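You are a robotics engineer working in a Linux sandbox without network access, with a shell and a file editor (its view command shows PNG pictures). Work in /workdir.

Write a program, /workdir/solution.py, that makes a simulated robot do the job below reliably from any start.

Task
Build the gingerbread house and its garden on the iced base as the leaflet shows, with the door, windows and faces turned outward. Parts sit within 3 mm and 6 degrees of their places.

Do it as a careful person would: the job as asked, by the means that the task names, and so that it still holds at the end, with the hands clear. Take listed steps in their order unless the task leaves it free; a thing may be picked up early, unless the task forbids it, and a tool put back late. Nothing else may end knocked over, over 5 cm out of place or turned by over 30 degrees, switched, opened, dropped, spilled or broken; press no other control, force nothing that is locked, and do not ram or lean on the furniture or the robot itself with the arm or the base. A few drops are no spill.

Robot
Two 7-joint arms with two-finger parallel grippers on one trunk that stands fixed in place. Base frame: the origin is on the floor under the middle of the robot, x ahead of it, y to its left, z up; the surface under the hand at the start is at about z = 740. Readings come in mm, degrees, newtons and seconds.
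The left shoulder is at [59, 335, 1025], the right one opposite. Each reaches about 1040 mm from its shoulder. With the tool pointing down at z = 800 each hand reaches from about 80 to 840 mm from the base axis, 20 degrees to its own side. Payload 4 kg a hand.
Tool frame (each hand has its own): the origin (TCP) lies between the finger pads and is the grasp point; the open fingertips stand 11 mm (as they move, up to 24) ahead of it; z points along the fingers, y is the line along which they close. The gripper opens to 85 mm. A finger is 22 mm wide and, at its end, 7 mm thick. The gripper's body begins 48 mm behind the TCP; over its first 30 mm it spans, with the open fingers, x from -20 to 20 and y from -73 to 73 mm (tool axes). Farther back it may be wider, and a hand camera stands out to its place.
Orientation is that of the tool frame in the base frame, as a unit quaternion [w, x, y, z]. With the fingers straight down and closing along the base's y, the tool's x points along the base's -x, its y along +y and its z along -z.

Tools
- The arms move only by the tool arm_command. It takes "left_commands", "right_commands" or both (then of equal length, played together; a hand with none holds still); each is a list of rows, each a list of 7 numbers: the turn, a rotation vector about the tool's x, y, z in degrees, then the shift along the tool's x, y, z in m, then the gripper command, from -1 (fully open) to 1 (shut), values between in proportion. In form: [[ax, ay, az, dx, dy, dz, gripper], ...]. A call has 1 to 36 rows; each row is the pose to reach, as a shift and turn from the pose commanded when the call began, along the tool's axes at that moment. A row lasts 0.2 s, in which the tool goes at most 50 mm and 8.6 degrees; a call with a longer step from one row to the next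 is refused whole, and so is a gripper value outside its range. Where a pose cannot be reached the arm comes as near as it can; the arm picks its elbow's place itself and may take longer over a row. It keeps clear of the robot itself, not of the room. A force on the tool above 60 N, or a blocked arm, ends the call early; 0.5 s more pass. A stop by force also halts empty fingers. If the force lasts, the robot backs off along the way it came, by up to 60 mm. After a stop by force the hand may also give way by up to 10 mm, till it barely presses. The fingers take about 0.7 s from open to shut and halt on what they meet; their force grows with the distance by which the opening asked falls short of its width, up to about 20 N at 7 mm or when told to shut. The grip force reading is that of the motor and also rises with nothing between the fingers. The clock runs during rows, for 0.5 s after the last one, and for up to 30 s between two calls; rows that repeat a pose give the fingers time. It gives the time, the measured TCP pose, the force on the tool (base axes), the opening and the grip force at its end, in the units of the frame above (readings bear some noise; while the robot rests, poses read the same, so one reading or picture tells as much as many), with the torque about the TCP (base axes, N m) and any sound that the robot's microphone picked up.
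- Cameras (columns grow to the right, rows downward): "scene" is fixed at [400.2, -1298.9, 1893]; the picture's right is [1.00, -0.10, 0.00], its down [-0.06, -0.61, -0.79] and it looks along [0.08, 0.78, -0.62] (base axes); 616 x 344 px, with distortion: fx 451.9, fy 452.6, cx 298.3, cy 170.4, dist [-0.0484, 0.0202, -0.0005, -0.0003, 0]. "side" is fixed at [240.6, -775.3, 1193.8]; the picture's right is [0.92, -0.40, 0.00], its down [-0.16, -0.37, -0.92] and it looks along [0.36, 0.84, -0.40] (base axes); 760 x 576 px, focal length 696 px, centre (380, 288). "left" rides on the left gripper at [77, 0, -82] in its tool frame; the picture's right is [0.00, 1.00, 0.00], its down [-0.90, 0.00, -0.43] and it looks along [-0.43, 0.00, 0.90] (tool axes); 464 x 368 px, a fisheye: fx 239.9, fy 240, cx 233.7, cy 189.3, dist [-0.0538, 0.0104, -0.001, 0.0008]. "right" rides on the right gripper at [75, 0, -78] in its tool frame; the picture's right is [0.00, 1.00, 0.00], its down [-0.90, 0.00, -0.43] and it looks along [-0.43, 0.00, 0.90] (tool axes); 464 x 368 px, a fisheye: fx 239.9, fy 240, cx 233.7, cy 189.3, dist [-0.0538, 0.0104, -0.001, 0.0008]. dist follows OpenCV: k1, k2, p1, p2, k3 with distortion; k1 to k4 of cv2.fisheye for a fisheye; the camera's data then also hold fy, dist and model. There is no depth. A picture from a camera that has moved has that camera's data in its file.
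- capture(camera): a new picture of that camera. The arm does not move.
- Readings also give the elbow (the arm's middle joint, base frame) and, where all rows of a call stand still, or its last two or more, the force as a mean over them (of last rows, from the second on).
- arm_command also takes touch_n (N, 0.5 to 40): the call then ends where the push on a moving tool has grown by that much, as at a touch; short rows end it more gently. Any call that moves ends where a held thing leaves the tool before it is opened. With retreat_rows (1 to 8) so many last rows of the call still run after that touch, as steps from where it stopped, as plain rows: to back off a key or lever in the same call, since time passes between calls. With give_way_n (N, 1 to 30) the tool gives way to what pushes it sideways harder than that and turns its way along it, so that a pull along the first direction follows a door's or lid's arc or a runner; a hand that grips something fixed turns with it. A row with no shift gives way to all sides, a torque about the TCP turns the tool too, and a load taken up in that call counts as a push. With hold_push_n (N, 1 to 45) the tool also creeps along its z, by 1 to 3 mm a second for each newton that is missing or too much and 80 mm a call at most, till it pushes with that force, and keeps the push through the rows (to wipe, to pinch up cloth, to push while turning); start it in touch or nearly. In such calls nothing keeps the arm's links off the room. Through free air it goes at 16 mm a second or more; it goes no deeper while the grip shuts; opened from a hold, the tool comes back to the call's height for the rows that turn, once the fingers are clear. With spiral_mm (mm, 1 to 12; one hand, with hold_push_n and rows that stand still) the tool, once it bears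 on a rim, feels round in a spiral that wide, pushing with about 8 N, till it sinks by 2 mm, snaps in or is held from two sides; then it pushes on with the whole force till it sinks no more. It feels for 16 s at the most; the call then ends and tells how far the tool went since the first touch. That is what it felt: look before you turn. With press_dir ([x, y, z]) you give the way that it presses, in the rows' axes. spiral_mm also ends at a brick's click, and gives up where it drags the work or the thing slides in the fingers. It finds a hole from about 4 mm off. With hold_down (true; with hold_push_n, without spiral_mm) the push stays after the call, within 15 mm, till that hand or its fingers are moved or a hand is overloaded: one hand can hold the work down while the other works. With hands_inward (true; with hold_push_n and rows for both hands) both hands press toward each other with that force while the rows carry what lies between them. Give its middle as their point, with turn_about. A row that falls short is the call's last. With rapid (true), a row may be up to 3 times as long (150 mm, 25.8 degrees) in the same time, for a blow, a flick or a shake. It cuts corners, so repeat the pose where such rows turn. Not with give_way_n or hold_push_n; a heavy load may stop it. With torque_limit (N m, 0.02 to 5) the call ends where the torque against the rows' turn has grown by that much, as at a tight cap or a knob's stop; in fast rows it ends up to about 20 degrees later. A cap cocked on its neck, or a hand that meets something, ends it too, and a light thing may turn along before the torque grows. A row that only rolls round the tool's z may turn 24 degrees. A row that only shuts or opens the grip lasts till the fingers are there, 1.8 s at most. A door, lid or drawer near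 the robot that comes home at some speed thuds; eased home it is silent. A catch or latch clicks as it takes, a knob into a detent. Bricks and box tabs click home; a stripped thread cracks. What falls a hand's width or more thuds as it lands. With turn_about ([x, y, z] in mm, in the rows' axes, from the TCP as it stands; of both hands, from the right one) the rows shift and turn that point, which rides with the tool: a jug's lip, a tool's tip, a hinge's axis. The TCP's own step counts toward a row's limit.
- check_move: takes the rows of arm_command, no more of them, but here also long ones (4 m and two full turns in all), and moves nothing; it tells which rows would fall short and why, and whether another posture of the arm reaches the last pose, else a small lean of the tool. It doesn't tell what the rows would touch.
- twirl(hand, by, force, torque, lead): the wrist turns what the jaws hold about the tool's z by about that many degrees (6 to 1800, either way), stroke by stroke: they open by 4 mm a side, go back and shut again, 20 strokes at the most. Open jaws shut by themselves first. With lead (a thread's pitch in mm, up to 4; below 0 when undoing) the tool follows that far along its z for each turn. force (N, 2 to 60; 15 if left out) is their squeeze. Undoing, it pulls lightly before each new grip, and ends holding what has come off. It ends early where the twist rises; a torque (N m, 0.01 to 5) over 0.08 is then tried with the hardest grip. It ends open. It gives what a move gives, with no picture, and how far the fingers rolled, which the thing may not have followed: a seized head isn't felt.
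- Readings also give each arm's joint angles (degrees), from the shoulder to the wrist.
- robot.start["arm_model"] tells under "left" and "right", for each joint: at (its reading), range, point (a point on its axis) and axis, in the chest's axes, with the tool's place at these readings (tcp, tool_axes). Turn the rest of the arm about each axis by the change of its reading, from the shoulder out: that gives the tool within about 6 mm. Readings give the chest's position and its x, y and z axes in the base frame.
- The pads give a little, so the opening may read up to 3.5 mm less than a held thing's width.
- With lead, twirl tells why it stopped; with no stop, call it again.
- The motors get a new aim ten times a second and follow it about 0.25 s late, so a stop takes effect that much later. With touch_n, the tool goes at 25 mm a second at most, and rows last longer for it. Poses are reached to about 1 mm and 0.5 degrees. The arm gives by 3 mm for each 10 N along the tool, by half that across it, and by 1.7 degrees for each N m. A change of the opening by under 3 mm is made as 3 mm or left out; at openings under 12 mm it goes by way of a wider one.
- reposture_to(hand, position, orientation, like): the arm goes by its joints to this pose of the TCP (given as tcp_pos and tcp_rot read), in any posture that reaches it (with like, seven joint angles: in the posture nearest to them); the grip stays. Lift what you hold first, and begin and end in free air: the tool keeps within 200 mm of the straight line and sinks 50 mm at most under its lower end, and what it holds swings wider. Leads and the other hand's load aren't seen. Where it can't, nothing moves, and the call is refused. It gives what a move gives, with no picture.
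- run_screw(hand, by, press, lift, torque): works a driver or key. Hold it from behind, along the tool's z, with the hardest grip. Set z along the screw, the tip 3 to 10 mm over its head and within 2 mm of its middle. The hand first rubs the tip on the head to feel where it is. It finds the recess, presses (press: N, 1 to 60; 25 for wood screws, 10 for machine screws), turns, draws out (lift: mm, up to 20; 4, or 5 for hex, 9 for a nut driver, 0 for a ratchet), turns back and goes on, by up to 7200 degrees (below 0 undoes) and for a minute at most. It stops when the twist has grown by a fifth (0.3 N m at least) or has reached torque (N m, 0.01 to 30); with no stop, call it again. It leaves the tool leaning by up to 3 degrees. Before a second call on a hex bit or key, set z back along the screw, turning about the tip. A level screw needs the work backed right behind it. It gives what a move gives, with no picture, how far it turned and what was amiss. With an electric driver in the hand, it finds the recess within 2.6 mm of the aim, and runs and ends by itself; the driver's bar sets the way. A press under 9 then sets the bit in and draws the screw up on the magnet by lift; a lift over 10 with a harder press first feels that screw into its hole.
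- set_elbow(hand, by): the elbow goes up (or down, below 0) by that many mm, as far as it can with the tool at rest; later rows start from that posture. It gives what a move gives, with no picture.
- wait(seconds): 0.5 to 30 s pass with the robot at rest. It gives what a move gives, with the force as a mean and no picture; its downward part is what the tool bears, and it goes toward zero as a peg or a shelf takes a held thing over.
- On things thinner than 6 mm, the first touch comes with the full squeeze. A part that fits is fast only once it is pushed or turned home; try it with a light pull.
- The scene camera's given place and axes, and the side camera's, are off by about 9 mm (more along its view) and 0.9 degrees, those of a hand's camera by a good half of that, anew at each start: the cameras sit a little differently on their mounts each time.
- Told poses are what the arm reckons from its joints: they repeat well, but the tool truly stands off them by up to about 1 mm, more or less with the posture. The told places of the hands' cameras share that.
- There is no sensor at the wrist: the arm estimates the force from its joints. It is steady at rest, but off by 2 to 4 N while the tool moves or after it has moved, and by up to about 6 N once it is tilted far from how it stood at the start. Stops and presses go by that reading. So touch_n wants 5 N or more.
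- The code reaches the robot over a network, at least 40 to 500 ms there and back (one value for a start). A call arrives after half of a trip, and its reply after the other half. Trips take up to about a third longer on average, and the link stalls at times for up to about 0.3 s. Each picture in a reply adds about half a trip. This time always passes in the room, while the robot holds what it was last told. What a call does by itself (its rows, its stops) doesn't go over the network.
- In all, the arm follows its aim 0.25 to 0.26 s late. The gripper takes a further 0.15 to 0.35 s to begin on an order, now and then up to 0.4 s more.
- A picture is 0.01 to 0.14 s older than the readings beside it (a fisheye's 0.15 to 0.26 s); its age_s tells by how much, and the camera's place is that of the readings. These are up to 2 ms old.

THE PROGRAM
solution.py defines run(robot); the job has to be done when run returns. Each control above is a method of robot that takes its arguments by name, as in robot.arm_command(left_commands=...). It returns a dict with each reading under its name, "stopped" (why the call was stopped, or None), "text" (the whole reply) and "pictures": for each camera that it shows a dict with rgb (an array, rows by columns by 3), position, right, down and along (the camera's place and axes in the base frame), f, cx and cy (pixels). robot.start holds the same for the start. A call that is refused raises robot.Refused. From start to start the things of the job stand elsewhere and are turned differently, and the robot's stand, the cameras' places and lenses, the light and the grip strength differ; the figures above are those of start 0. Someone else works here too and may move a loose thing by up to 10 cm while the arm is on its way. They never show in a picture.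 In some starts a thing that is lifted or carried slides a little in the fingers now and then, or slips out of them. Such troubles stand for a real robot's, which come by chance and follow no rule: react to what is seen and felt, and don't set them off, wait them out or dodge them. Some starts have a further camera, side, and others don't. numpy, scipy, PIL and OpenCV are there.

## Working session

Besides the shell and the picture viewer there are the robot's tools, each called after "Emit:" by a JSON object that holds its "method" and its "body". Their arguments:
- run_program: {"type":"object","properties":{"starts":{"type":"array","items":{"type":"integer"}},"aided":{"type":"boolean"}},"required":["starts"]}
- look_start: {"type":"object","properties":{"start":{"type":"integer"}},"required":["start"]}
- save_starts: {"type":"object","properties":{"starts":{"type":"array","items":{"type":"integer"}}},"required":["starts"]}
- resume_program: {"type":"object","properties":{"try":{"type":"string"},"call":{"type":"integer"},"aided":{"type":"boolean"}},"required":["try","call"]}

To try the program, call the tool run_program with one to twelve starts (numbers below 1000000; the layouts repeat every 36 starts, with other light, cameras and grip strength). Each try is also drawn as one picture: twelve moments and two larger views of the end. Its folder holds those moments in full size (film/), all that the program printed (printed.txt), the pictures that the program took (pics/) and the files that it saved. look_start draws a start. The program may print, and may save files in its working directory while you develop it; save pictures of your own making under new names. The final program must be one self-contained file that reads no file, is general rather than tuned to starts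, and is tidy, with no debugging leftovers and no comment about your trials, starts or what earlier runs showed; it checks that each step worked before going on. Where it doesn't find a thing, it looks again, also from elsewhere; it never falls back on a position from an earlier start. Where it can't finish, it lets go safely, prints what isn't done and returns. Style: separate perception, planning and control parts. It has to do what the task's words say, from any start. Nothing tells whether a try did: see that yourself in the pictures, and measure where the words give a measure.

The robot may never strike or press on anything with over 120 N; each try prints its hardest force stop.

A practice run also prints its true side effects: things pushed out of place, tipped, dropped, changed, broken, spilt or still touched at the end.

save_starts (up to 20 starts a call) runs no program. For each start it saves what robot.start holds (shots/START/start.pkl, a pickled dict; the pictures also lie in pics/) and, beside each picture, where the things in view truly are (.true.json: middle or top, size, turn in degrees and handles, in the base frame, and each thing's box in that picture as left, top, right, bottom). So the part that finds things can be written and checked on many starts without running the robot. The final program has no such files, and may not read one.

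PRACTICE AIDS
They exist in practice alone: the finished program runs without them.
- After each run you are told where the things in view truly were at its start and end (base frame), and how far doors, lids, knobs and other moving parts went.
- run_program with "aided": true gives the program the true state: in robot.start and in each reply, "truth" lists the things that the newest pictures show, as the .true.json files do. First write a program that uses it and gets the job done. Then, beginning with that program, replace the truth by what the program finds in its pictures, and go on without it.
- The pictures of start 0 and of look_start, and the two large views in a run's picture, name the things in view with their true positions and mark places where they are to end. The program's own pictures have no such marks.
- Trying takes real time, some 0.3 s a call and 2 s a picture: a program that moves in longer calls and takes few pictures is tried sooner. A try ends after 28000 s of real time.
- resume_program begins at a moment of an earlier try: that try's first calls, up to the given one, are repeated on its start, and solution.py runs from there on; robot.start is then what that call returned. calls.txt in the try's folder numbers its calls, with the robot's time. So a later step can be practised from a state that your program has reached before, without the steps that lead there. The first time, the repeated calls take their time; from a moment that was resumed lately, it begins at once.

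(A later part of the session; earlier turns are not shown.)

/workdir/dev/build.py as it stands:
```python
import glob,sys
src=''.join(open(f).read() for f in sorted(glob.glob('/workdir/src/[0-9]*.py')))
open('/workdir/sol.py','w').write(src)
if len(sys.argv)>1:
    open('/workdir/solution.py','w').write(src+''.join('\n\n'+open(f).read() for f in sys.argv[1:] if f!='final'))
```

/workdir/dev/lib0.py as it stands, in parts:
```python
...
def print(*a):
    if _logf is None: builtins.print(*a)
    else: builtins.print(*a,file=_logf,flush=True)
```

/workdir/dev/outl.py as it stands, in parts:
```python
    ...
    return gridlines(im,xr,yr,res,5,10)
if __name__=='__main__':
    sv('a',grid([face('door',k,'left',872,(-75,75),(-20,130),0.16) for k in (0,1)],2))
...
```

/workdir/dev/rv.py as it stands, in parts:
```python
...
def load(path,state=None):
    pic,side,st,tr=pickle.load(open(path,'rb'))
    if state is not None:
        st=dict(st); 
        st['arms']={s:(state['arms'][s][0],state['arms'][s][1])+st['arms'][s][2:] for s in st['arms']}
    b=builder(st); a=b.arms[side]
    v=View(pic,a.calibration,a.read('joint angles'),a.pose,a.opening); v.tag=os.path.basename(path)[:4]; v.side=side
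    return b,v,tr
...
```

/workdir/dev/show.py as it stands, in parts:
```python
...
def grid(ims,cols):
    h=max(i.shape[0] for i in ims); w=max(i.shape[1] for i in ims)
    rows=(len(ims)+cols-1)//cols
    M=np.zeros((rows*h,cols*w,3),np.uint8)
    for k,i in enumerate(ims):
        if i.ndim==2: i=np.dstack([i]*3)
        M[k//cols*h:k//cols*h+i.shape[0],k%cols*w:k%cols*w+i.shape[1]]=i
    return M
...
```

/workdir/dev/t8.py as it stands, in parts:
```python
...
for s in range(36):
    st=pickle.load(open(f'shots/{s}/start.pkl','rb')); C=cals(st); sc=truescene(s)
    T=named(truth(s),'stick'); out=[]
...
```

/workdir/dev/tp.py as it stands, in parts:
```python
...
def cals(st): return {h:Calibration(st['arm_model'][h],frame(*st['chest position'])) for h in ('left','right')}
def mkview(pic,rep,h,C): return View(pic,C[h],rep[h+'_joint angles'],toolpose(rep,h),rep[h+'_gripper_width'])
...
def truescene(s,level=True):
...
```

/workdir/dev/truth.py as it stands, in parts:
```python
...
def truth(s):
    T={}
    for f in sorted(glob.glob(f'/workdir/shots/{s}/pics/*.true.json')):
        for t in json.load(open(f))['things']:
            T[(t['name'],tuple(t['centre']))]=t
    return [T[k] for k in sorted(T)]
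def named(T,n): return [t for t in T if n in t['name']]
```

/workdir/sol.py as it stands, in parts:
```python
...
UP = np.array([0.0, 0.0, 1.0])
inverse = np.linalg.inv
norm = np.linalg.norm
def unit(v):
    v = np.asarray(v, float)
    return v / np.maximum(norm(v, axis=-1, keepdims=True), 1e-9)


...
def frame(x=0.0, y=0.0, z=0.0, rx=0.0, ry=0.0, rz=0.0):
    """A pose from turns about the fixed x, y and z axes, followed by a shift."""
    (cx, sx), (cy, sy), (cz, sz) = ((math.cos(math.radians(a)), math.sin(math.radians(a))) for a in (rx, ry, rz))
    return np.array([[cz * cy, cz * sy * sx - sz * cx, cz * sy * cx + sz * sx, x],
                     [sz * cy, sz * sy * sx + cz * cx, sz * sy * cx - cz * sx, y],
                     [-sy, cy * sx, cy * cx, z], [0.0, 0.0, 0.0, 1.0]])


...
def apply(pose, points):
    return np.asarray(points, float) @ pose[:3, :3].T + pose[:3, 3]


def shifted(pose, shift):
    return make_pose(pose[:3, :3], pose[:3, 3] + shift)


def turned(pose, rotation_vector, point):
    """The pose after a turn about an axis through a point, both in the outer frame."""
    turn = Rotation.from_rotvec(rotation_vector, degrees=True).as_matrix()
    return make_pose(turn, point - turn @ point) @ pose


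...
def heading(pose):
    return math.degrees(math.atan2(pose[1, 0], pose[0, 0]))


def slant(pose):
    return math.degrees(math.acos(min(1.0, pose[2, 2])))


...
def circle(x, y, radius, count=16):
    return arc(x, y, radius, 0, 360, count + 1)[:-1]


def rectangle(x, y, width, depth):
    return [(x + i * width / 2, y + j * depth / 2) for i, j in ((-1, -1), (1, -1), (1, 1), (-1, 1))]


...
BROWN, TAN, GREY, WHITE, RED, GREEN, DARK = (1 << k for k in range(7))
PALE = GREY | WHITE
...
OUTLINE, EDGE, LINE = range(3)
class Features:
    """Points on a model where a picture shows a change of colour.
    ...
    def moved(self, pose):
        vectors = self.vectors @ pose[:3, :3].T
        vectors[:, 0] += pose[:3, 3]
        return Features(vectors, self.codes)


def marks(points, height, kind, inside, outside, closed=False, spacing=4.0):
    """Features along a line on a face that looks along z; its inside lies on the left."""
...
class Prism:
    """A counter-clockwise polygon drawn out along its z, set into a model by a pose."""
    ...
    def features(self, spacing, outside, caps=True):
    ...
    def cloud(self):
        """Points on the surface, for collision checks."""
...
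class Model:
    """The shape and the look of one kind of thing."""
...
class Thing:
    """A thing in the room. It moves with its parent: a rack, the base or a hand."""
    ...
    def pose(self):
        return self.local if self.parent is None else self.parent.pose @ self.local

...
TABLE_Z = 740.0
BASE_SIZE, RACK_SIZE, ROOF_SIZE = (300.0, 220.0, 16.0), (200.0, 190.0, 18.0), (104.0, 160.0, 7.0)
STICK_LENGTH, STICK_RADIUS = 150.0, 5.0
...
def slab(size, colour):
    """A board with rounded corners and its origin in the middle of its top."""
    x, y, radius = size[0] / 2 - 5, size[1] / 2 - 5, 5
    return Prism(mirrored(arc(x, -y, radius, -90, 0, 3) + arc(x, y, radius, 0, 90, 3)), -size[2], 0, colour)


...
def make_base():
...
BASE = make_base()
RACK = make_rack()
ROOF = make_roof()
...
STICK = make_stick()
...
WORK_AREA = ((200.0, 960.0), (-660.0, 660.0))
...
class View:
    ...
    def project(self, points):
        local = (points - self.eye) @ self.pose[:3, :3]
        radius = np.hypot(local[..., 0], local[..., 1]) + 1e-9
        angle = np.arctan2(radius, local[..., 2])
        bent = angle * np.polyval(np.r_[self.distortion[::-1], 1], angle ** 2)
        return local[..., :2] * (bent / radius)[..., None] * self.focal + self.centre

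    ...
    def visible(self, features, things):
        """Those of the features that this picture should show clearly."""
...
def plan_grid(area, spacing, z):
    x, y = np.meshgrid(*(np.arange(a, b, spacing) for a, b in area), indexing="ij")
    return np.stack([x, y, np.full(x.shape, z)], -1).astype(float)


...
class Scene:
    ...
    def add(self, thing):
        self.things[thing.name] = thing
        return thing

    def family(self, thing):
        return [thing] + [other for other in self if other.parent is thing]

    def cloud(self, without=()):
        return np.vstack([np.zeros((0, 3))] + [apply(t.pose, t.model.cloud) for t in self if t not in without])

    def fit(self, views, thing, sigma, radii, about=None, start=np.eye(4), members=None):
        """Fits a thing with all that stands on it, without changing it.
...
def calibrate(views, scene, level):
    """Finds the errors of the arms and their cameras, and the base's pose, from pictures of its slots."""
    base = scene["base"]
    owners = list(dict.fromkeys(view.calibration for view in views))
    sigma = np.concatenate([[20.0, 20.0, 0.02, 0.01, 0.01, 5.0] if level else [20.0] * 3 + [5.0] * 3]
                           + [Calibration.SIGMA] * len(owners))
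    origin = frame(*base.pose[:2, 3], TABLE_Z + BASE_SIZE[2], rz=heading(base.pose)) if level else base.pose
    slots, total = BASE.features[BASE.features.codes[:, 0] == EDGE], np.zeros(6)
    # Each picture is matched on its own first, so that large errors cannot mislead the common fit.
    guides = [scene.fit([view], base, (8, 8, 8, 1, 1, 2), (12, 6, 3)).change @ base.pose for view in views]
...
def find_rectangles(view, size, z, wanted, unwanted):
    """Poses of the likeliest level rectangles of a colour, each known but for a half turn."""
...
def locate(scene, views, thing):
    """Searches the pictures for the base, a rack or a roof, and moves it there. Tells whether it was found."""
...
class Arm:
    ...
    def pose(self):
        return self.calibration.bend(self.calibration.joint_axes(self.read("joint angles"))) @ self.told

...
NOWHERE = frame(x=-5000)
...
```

```bash
cd /workdir && python - <<'E'
from dev.ed import sub
sub(2,'''    cake, icing = slab(BASE_SIZE, BROWN), Prism(rectangle(0, 0, BASE_SIZE[0] - 12, BASE_SIZE[1] - 12), -1, 0.05, WHITE)
    rim = cake.features(7.0, PALE)
    return Model([cake, icing], sum((marks(o, 0, EDGE, BROWN, PALE, True, 3.5) for o in outlines),
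                                    rim[rim.vectors[:, 0, 2] < -1]))
''','''    cake, icing = slab(BASE_SIZE, BROWN), Prism(rectangle(0, 0, BASE_SIZE[0] - 12, BASE_SIZE[1] - 12), -1, 0.05, WHITE)
    rim, edges = cake.features(7.0, PALE), sum((marks(o, 0, EDGE, BROWN, PALE, True, 3.5) for o in outlines), Features())
    return Model([cake, icing], edges + rim[rim.vectors[:, 0, 2] < -1]), Model([icing], edges)


def make_leaflet():
    """It leans back toward +y. The origin is the middle of the strip of table under its foot."""
    width, depth = LEAFLET_FOOT[:2]
    sheet = Prism(rectangle(0, 150, width, 300), -2, 0, WHITE, frame(y=-depth / 2, rx=58.5))
    foot = marks([(-width / 2, 110), (-width / 2, 0), (width / 2, 0), (width / 2, 110)], 0, EDGE, PALE, GREY, spacing=5.0)
    return Model([sheet], foot.moved(sheet.place))
''')
sub(2,'def make_base():\n','def make_base():\n    """The base, and a model of its slots alone."""\n')
sub(2,'BASE = make_base()\n','BASE, SLOTS = make_base()\nLEAFLET = make_leaflet()\n')
sub(2,'STICK_LENGTH, STICK_RADIUS =','LEAFLET_FOOT = (380.0, 50.0, 0.0)\nSTICK_LENGTH, STICK_RADIUS =')
sub(3,'''    """Searches the pictures for the base, a rack or a roof, and moves it there. Tells whether it was found."""
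    size, wanted, unwanted, turns, rise = {BASE: (BASE_SIZE, WHITE, GREY | TAN, 2, 0), RACK: (RACK_SIZE, TAN, PALE, 4, 0),
                                           ROOF: (ROOF_SIZE, BROWN | RED, GREY, 2, 7)}[thing.model]
''','''    """Searches the pictures for a thing on the table, and moves it there. Tells whether it was found."""
    size, wanted, unwanted, turns, rise = FOOTPRINTS[thing.model]
''')
sub(3,'''WORK_AREA = ((200.0, 960.0), (-660.0, 660.0))
''','''WORK_AREA = ((200.0, 960.0), (-660.0, 660.0))

# From above: size, colours, colours beside it, turns that look alike, height of the top over the origin
FOOTPRINTS = {BASE: (BASE_SIZE, WHITE, GREY | TAN, 2, 0), RACK: (RACK_SIZE, TAN, PALE, 4, 0),
              ROOF: (ROOF_SIZE, BROWN | RED, GREY, 2, ROOF_SIZE[2]), LEAFLET: (LEAFLET_FOOT, WHITE, GREY, 2, 0)}
''')
sub(3,"slots, total = BASE.features[BASE.features.codes[:, 0] == EDGE], np.zeros(6)","total = np.zeros(6)")
sub(3,"view.visible(slots.moved(guide)","view.visible(SLOTS.features.moved(guide)")
E
python dev/build.py; cat > dev/t10.py <<'E'
from dev.rv import *
ims=[]
for s in range(36):
    st=pickle.load(open(f'shots/{s}/start.pkl','rb')); C=cals(st); sc=truescene(s)
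    vs=[mkview(st['pictures'][h],st,h,C) for h in ('left','right')]
    L=sc.add(Thing('leaflet',LEAFLET,NOWHERE)); ok=locate(sc,vs,L)
    fs=[sc.fit([v],L,(15,15,.1,.1,.1,3),(10,5,3,2)) for v in vs]
    print(s,ok,L.pose[:3,3],round(heading(L.pose)),[(f.hits,f.count) for f in fs],[len(find_rectangles(v,LEAFLET_FOOT,740,WHITE,GREY)) for v in vs])
    v=vs[0]; im=v.rgb.astype(np.uint8).copy()
    if ok:
        for p in v.project(apply(L.pose,L.model.cloud)[::3]): cv2.circle(im,tuple(int(x) for x in p),1,(0,255,0),-1)
    im=im[140:,:330].copy(); cv2.putText(im,str(s),(3,15),0,0.6,(255,255,0),2); ims.append(im)
sv('a',grid(ims,6))
E
rm -f v/a.png; python dev/t10.py
```

```text
0 False [-5000.     0.     0.] 0 [(0, 0), (0, 0)] [4, 4]
1 True [690.7  590.34 738.18] 0 [(87, 98), (9, 11)] [4, 4]
2 True [833.38 140.02 753.69] -90 [(99, 120), (58, 73)] [4, 4]
3 True [821.22  55.55 739.56] -89 [(90, 90), (47, 71)] [4, 4]
4 True [866.01 111.94 746.46] -90 [(84, 102), (42, 73)] [4, 4]
5 True [818.69  50.55 739.7 ] -90 [(89, 89), (74, 92)] [4, 4]
6 True [872.01 112.44 739.96] -90 [(65, 71), (48, 61)] [4, 4]
7 True [824.68  21.81 733.82] -91 [(87, 97), (77, 77)] [4, 4]
8 True [830.49  69.62 739.53] -90 [(66, 66), (58, 85)] [4, 4]
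9 True [794.73  15.18 758.22] -88 [(56, 77), (93, 93)] [4, 4]
10 True [792.67  67.69 763.51] -88 [(51, 75), (90, 91)] [4, 4]
11 True [855.44   7.52 739.56] -90 [(80, 80), (24, 33)] [4, 4]
12 True [815.45 113.42 749.33] -90 [(108, 120), (76, 94)] [4, 4]
13 False [-5000.     0.     0.] 0 [(0, 0), (0, 0)] [4, 4]
14 True [746.59 624.88 739.64] -1 [(65, 65), (0, 0)] [4, 4]
15 True [826.17  66.25 739.6 ] -89 [(78, 80), (63, 76)] [4, 4]
16 True [796.    -2.94 755.49] -86 [(57, 77), (81, 86)] [4, 4]
17 True [822.09  59.77 739.8 ] -89 [(79, 79), (60, 76)] [4, 4]
18 True [901.89  75.28 736.19] -91 [(55, 65), (73, 75)] [4, 4]
19 True [785.56  91.92 739.68] -90 [(81, 85), (45, 46)] [4, 4]
20 True [684.04 621.47 739.86] -1 [(86, 102), (0, 0)] [4, 4]
21 True [714.81 623.03 739.13] 1 [(73, 90), (0, 0)] [4, 4]
22 True [687.07 643.03 739.63] 0 [(83, 89), (0, 0)] [4, 4]
23 True [869.   160.1  739.57] -89 [(86, 86), (46, 60)] [4, 4]
24 True [819.4   17.08 739.42] -89 [(86, 86), (58, 79)] [4, 4]
25 True [880.93 160.33 739.67] -89 [(71, 71), (49, 65)] [4, 4]
26 True [826.77  68.41 739.7 ] -90 [(80, 94), (67, 83)] [4, 4]
27 True [875.81  98.49 739.61] -91 [(65, 65), (32, 32)] [4, 4]
28 True [733.36 551.34 740.17] -1 [(80, 88), (0, 0)] [4, 4]
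29 True [814.51  61.72 739.42] -90 [(78, 79), (62, 85)] [4, 4]
30 True [837.47 142.84 739.77] -90 [(74, 74), (69, 72)] [4, 4]
31 True [722.81 631.71 740.53] 0 [(76, 84), (0, 0)] [4, 4]
32 True [825.34  63.54 739.69] -91 [(84, 87), (18, 18)] [4, 0]
33 True [791.73  19.06 762.6 ] -88 [(53, 68), (85, 87)] [4, 4]
34 True [786.97  21.54 763.43] -86 [(60, 79), (90, 93)] [4, 4]
35 True [794.97  24.79 762.03] -86 [(51, 71), (89, 95)] [4, 4]
```

View /workdir/v/a.png

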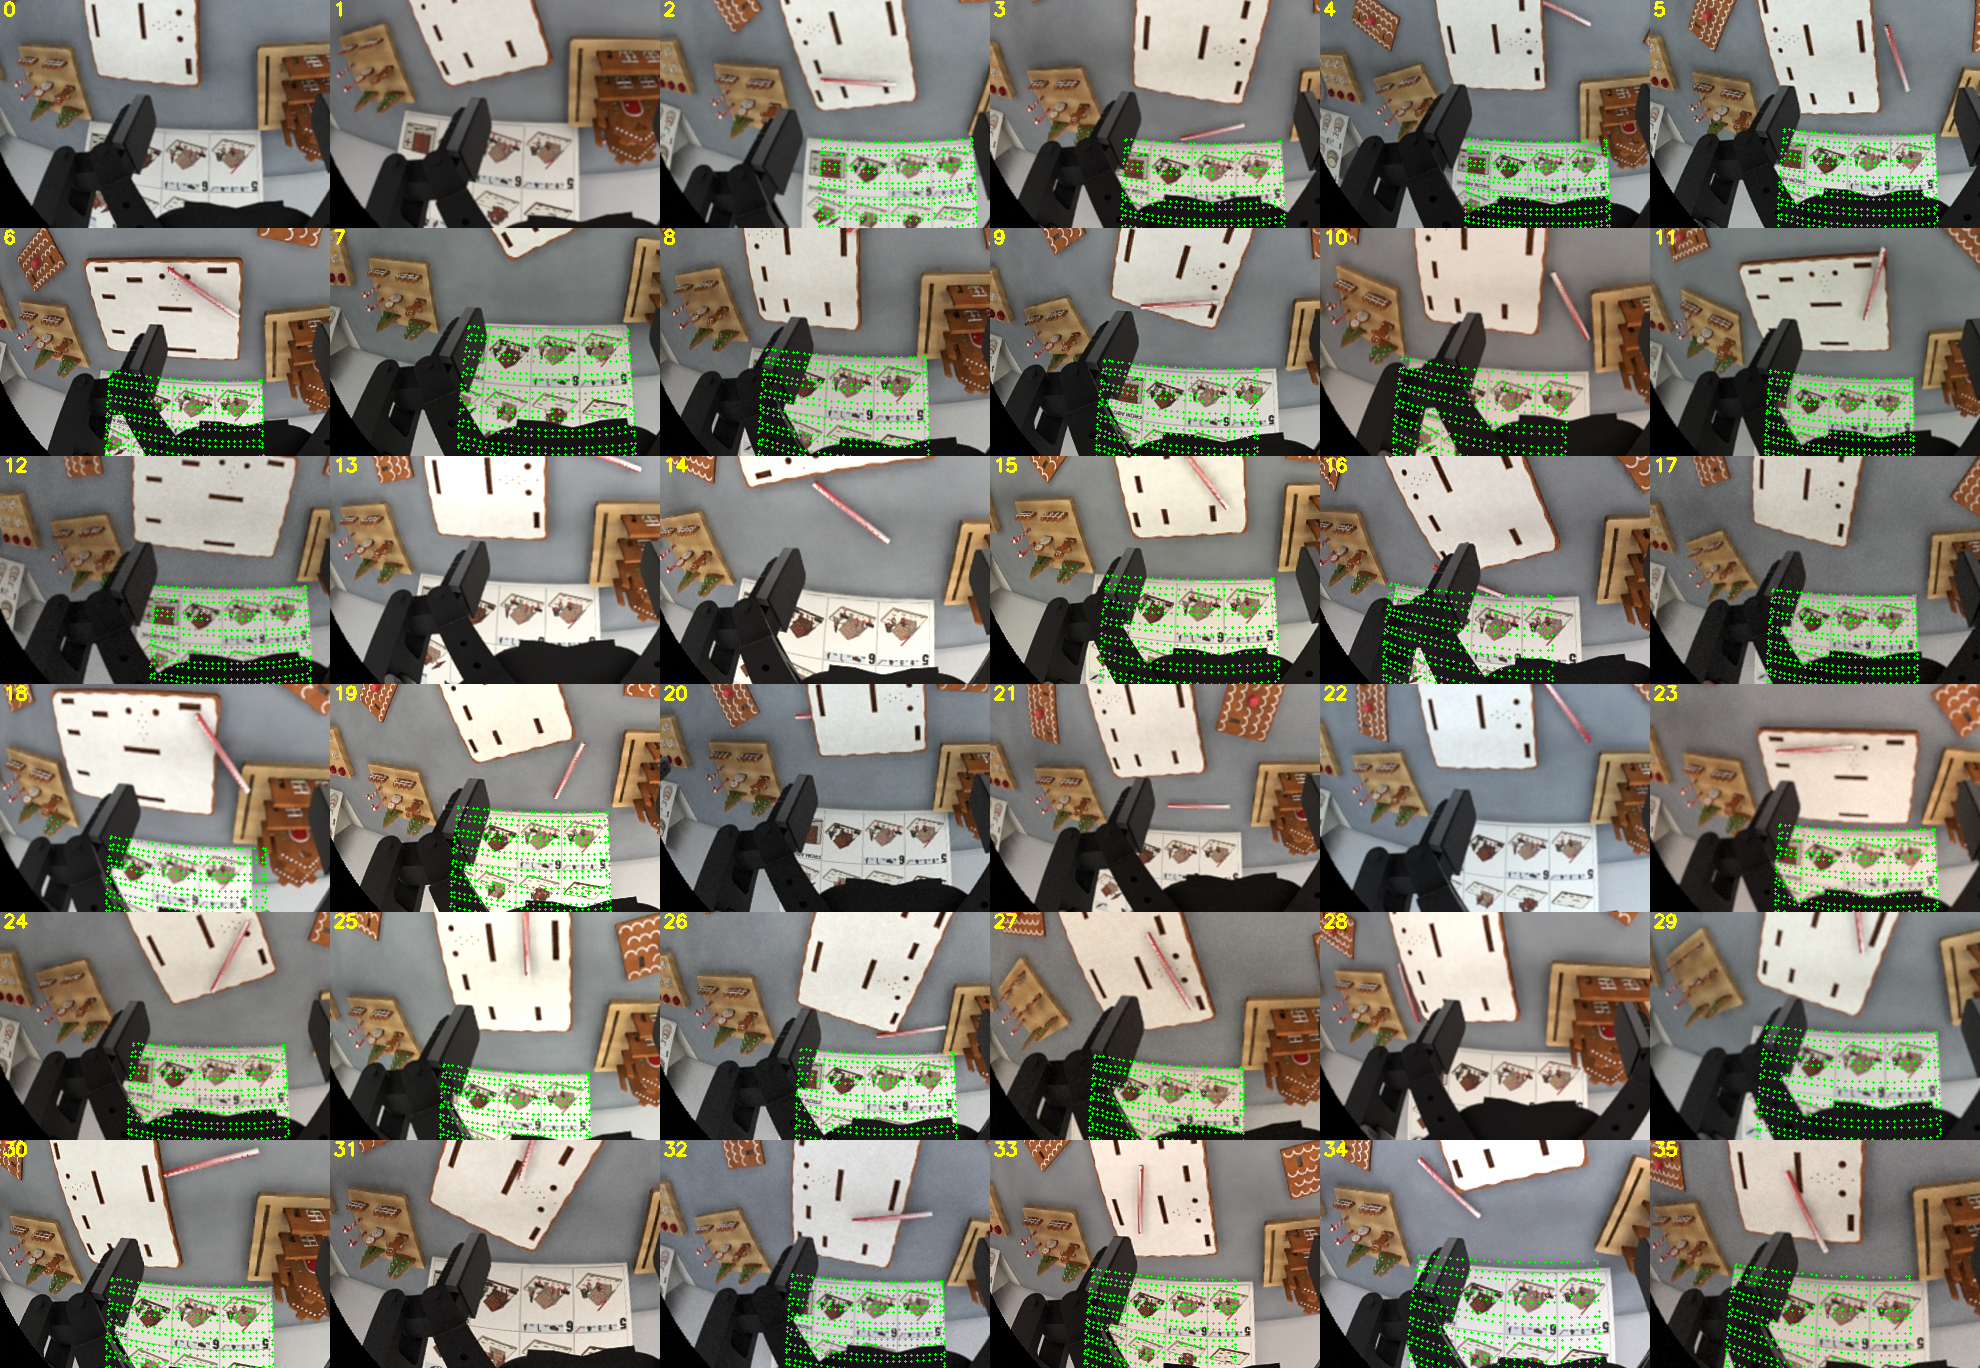

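```bash
cd /workdir && python - <<'E'
from dev.ed import sub
sub(3,'''# From above: size, colours, colours beside it, turns that look alike, height of the top over the origin
FOOTPRINTS = {BASE: (BASE_SIZE, WHITE, GREY | TAN, 2, 0), RACK: (RACK_SIZE, TAN, PALE, 4, 0),
              ROOF: (ROOF_SIZE, BROWN | RED, GREY, 2, ROOF_SIZE[2]), LEAFLET: (LEAFLET_FOOT, WHITE, GREY, 2, 0)}
''','''# How things look from above: size, colours, colours beside them, headings to try, further turns that look alike
FOOTPRINTS = {BASE: (BASE_SIZE, WHITE, GREY | TAN, range(0, 180, 5), (0, 180)),
              RACK: (RACK_SIZE, TAN, PALE, range(0, 180, 5), (0, 90, 180, 270)),
              ROOF: (ROOF_SIZE, BROWN | RED, GREY, range(0, 180, 5), (0, 180)),
              LEAFLET: (LEAFLET_FOOT, WHITE, GREY, range(-120, -55, 5), (0,))}
''')
sub(3,'''def find_rectangles(view, size, z, wanted, unwanted):
    """Poses of the likeliest level rectangles of a colour, each known but for a half turn."""
    spacing = 4.0
    grid = plan_grid(WORK_AREA, spacing, z)
''','''def find_rectangles(view, size, wanted, unwanted, angles):
    """Poses of the likeliest level rectangles of a colour."""
    spacing = 4.0
    grid = plan_grid(WORK_AREA, spacing, TABLE_Z + size[2])
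''')
sub(3,"    angles, scores = np.arange(0, 180, 5), []\n","    scores = []\n")
sub(3,"while len(poses) < 4 and","while len(poses) < 8 and")
sub(3,"< min(size[:2]) * 0.9] = 0","< max(min(size[:2]) * 0.9, 80)] = 0")
sub(3,'''    size, wanted, unwanted, turns, rise = FOOTPRINTS[thing.model]
    others = scene.cloud(without=scene.family(thing))
    sigma = (15, 15, 6, 3, 3, 5) if thing.model is BASE else (15, 15, 4, 0.7, 0.7, 5)
    fits = []
    for view in views:
        for pose in find_rectangles(view, size, TABLE_Z + size[2], wanted, unwanted):
            if (norm(others - pose[:3, 3], axis=1) > 30).all():
                starts = (pose @ frame(z=-rise, rz=360 / turns * k) @ inverse(thing.pose) for k in range(turns))
''','''    *footprint, turns = FOOTPRINTS[thing.model]
    others = scene.cloud(without=scene.family(thing))
    sigma = {BASE: (15, 15, 6, 3, 3, 5), LEAFLET: (15, 15, 0.1, 0.1, 0.1, 3)}.get(thing.model, (15, 15, 4, 0.7, 0.7, 5))
    fits = []
    for view in views:
        for pose in find_rectangles(view, *footprint):
            if (norm(others - pose[:3, 3], axis=1) > 30).all():
                starts = (on_table(thing.model, pose @ frame(rz=turn)) @ inverse(thing.pose) for turn in turns)
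''')
sub(3,"best.hits >= 50 and","best.hits >= 40 and")
sub(2,'''def fingertip(opening):''','''def on_table(model, pose):
    """The pose in which a thing rests level on the table there."""
    return frame(*pose[:2, 3], TABLE_Z - model.bounds[0, 2], rz=heading(pose))


def fingertip(opening):''')
sub(2,"sheet = Prism(rectangle(0, 150, width, 300), -2, 0,","sheet = Prism(rectangle(0, 150, width, 300), -0.2, 0,")
E
python dev/build.py; sed -i 's/,\[len(find_rect.*$/)/' dev/t10.py; python dev/t10.py | awk '{printf "%s | ", $0} NR%2==0 {print ""}' | sed 's/  */ /g'
```

```text
0 True [826.29 69.35 740.1 ] -89 [(68, 68), (45, 78)] | 1 True [820.55 -36.72 740.11] -90 [(64, 84), (61, 73)] | 
2 True [848.5 147.5 740.11] -90 [(96, 120), (56, 73)] | 3 True [820.58 55.33 740.1 ] -89 [(90, 90), (52, 71)] | 
4 True [873.53 72.06 740.1 ] -89 [(74, 86), (53, 69)] | 5 True [818.24 50.4 740.1 ] -90 [(88, 88), (74, 91)] | 
6 True [871.8 112.42 740.1 ] -90 [(65, 71), (48, 61)] | 7 True [818.58 10.52 740.1 ] -90 [(83, 98), (75, 75)] | 
8 True [832.2 21.43 740.1 ] -89 [(60, 81), (75, 87)] | 9 True [815.89 64.65 740.1 ] -90 [(88, 89), (84, 87)] | 
10 True [809.75 112.77 740.1 ] -91 [(67, 71), (71, 90)] | 11 True [854.78 7.43 740.1 ] -90 [(79, 79), (24, 33)] | 
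12 True [824.95 117.51 740.1 ] -90 [(98, 120), (74, 94)] | 13 True [810.87 57.68 740.1 ] -90 [(66, 73), (57, 81)] | 
14 True [836.74 3.31 740.1 ] -94 [(68, 68), (64, 79)] | 15 True [825.68 66.08 740.1 ] -89 [(78, 80), (65, 75)] | 
16 True [813.44 48.97 740.1 ] -88 [(68, 78), (61, 84)] | 17 True [821.74 59.73 740.1 ] -89 [(79, 79), (58, 75)] | 
18 True [897.35 67.12 740.1 ] -91 [(53, 57), (71, 74)] | 19 True [785.12 91.81 740.1 ] -90 [(80, 84), (45, 46)] | 
20 True [814.35 25.93 740.1 ] -90 [(77, 78), (48, 72)] | 21 True [866.16 15.21 740.1 ] -89 [(73, 76), (58, 75)] | 
22 True [830.96 14.97 740.1 ] -90 [(78, 86), (28, 28)] | 23 True [868.36 159.9 740.1 ] -89 [(86, 86), (45, 60)] | 
24 True [818.66 16.85 740.1 ] -89 [(86, 86), (58, 79)] | 25 True [880.36 160.27 740.1 ] -89 [(71, 71), (49, 65)] | 
26 True [826.32 68.25 740.1 ] -90 [(80, 93), (65, 83)] | 27 True [875.2 98.42 740.1 ] -91 [(65, 65), (32, 32)] | 
28 True [883.45 -28.03 740.1 ] -90 [(55, 65), (74, 80)] | 29 True [813.86 61.5 740.1 ] -90 [(78, 79), (59, 85)] | 
30 True [837.08 142.76 740.1 ] -90 [(74, 74), (69, 73)] | 31 True [818.82 14.98 740.1 ] -90 [(78, 80), (54, 77)] | 
32 True [824.86 63.4 740.1 ] -91 [(84, 87), (18, 18)] | 33 True [825.31 62.01 740.1 ] -89 [(82, 82), (69, 88)] | 
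34 True [825.42 57.37 740.1 ] -90 [(79, 79), (77, 90)] | 35 True [829.81 62.89 740.1 ] -89 [(69, 72), (72, 85)] | 
```

```bash
cd /workdir && cat > dev/plan.py <<'E'
from dev.rv import *
def fullscene(s):
    """true scene with leaflet, tilted base from the start pictures"""
    p=f'/workdir/shots/{s}/scene.pkl'
    sc=truescene(s); T=truth(s)
    if not os.path.exists(p):
        st=pickle.load(open(f'shots/{s}/start.pkl','rb')); C=cals(st)
        vs=[mkview(st['pictures'][h],st,h,C) for h in ('left','right')]
        L=sc.add(Thing('leaflet',LEAFLET,NOWHERE)); locate(sc,vs,L); B=sc['base'].pose
        if named(T,'base')[0]['tilt']:
            n=sum((sc.fit([v],sc['base'],(15,15,8,4,4,3),(14,8,5,3,2)).change@B)[:3,2] for v in vs); n=unit(n)
            t=named(T,'base')[0]; B=turned(shifted(B,(0,0,t['centre'][2]-748)),unit(np.cross(UP,n))*t['tilt'],B[:3,3])
        pickle.dump((L.pose,B),open(p,'wb'))
    Lp,B=pickle.load(open(p,'rb')); sc.add(Thing('leaflet',LEAFLET,Lp)); sc['base'].local=B
    st=named(T,'stick'); sc['stick'].local=frame(*st[0]['centre'],rz=st[0]['yaw']+90) if st else NOWHERE
    return sc
def planview(sc,title,extra=()):
    im=np.full((400,560,3),110,np.uint8); P=lambda p:(int(280-p[1]/2),int(400-(p[0]-150)/2))
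    for t in sc:
        col={BASE:(255,255,255),RACK:(230,200,100),ROOF:(150,80,20),STICK:(255,0,0),LEAFLET:(180,180,255)}.get(t.model,(90,40,0))
        for p in apply(t.pose,t.model.cloud): cv2.circle(im,P(p),2,col,-1)
    B=sc['base'].pose
    for f in apply(B,SLOTS.features.vectors[:,0]): cv2.circle(im,P(f),1,(0,0,0),-1)
    if slant(B)>.5: cv2.arrowedLine(im,P(B[:3,3]),P(B[:3,3]+unit(B[:3,2]*(1,1,0))*120),(0,0,255),2)
    for pts,c in extra: cv2.polylines(im,[np.array([P(p) for p in pts])],True,c,2)
    cv2.line(im,P((250,560)),P((250,-560)),(0,0,0),1); cv2.putText(im,title,(3,20),0,0.7,(255,255,0),2)
    return im
if __name__=='__main__':
    import sys
    ims=[]
    for s in map(int,sys.argv[1:]):
        sc=fullscene(s); ims.append(planview(sc,'%d t%.0f'%(s,slant(sc['base'].pose))))
    sv('a',grid(ims,3))
E
rm -f v/a.png; python dev/plan.py 0 4 12 17 20 1 16 28 11
```

```text
(no output)
```

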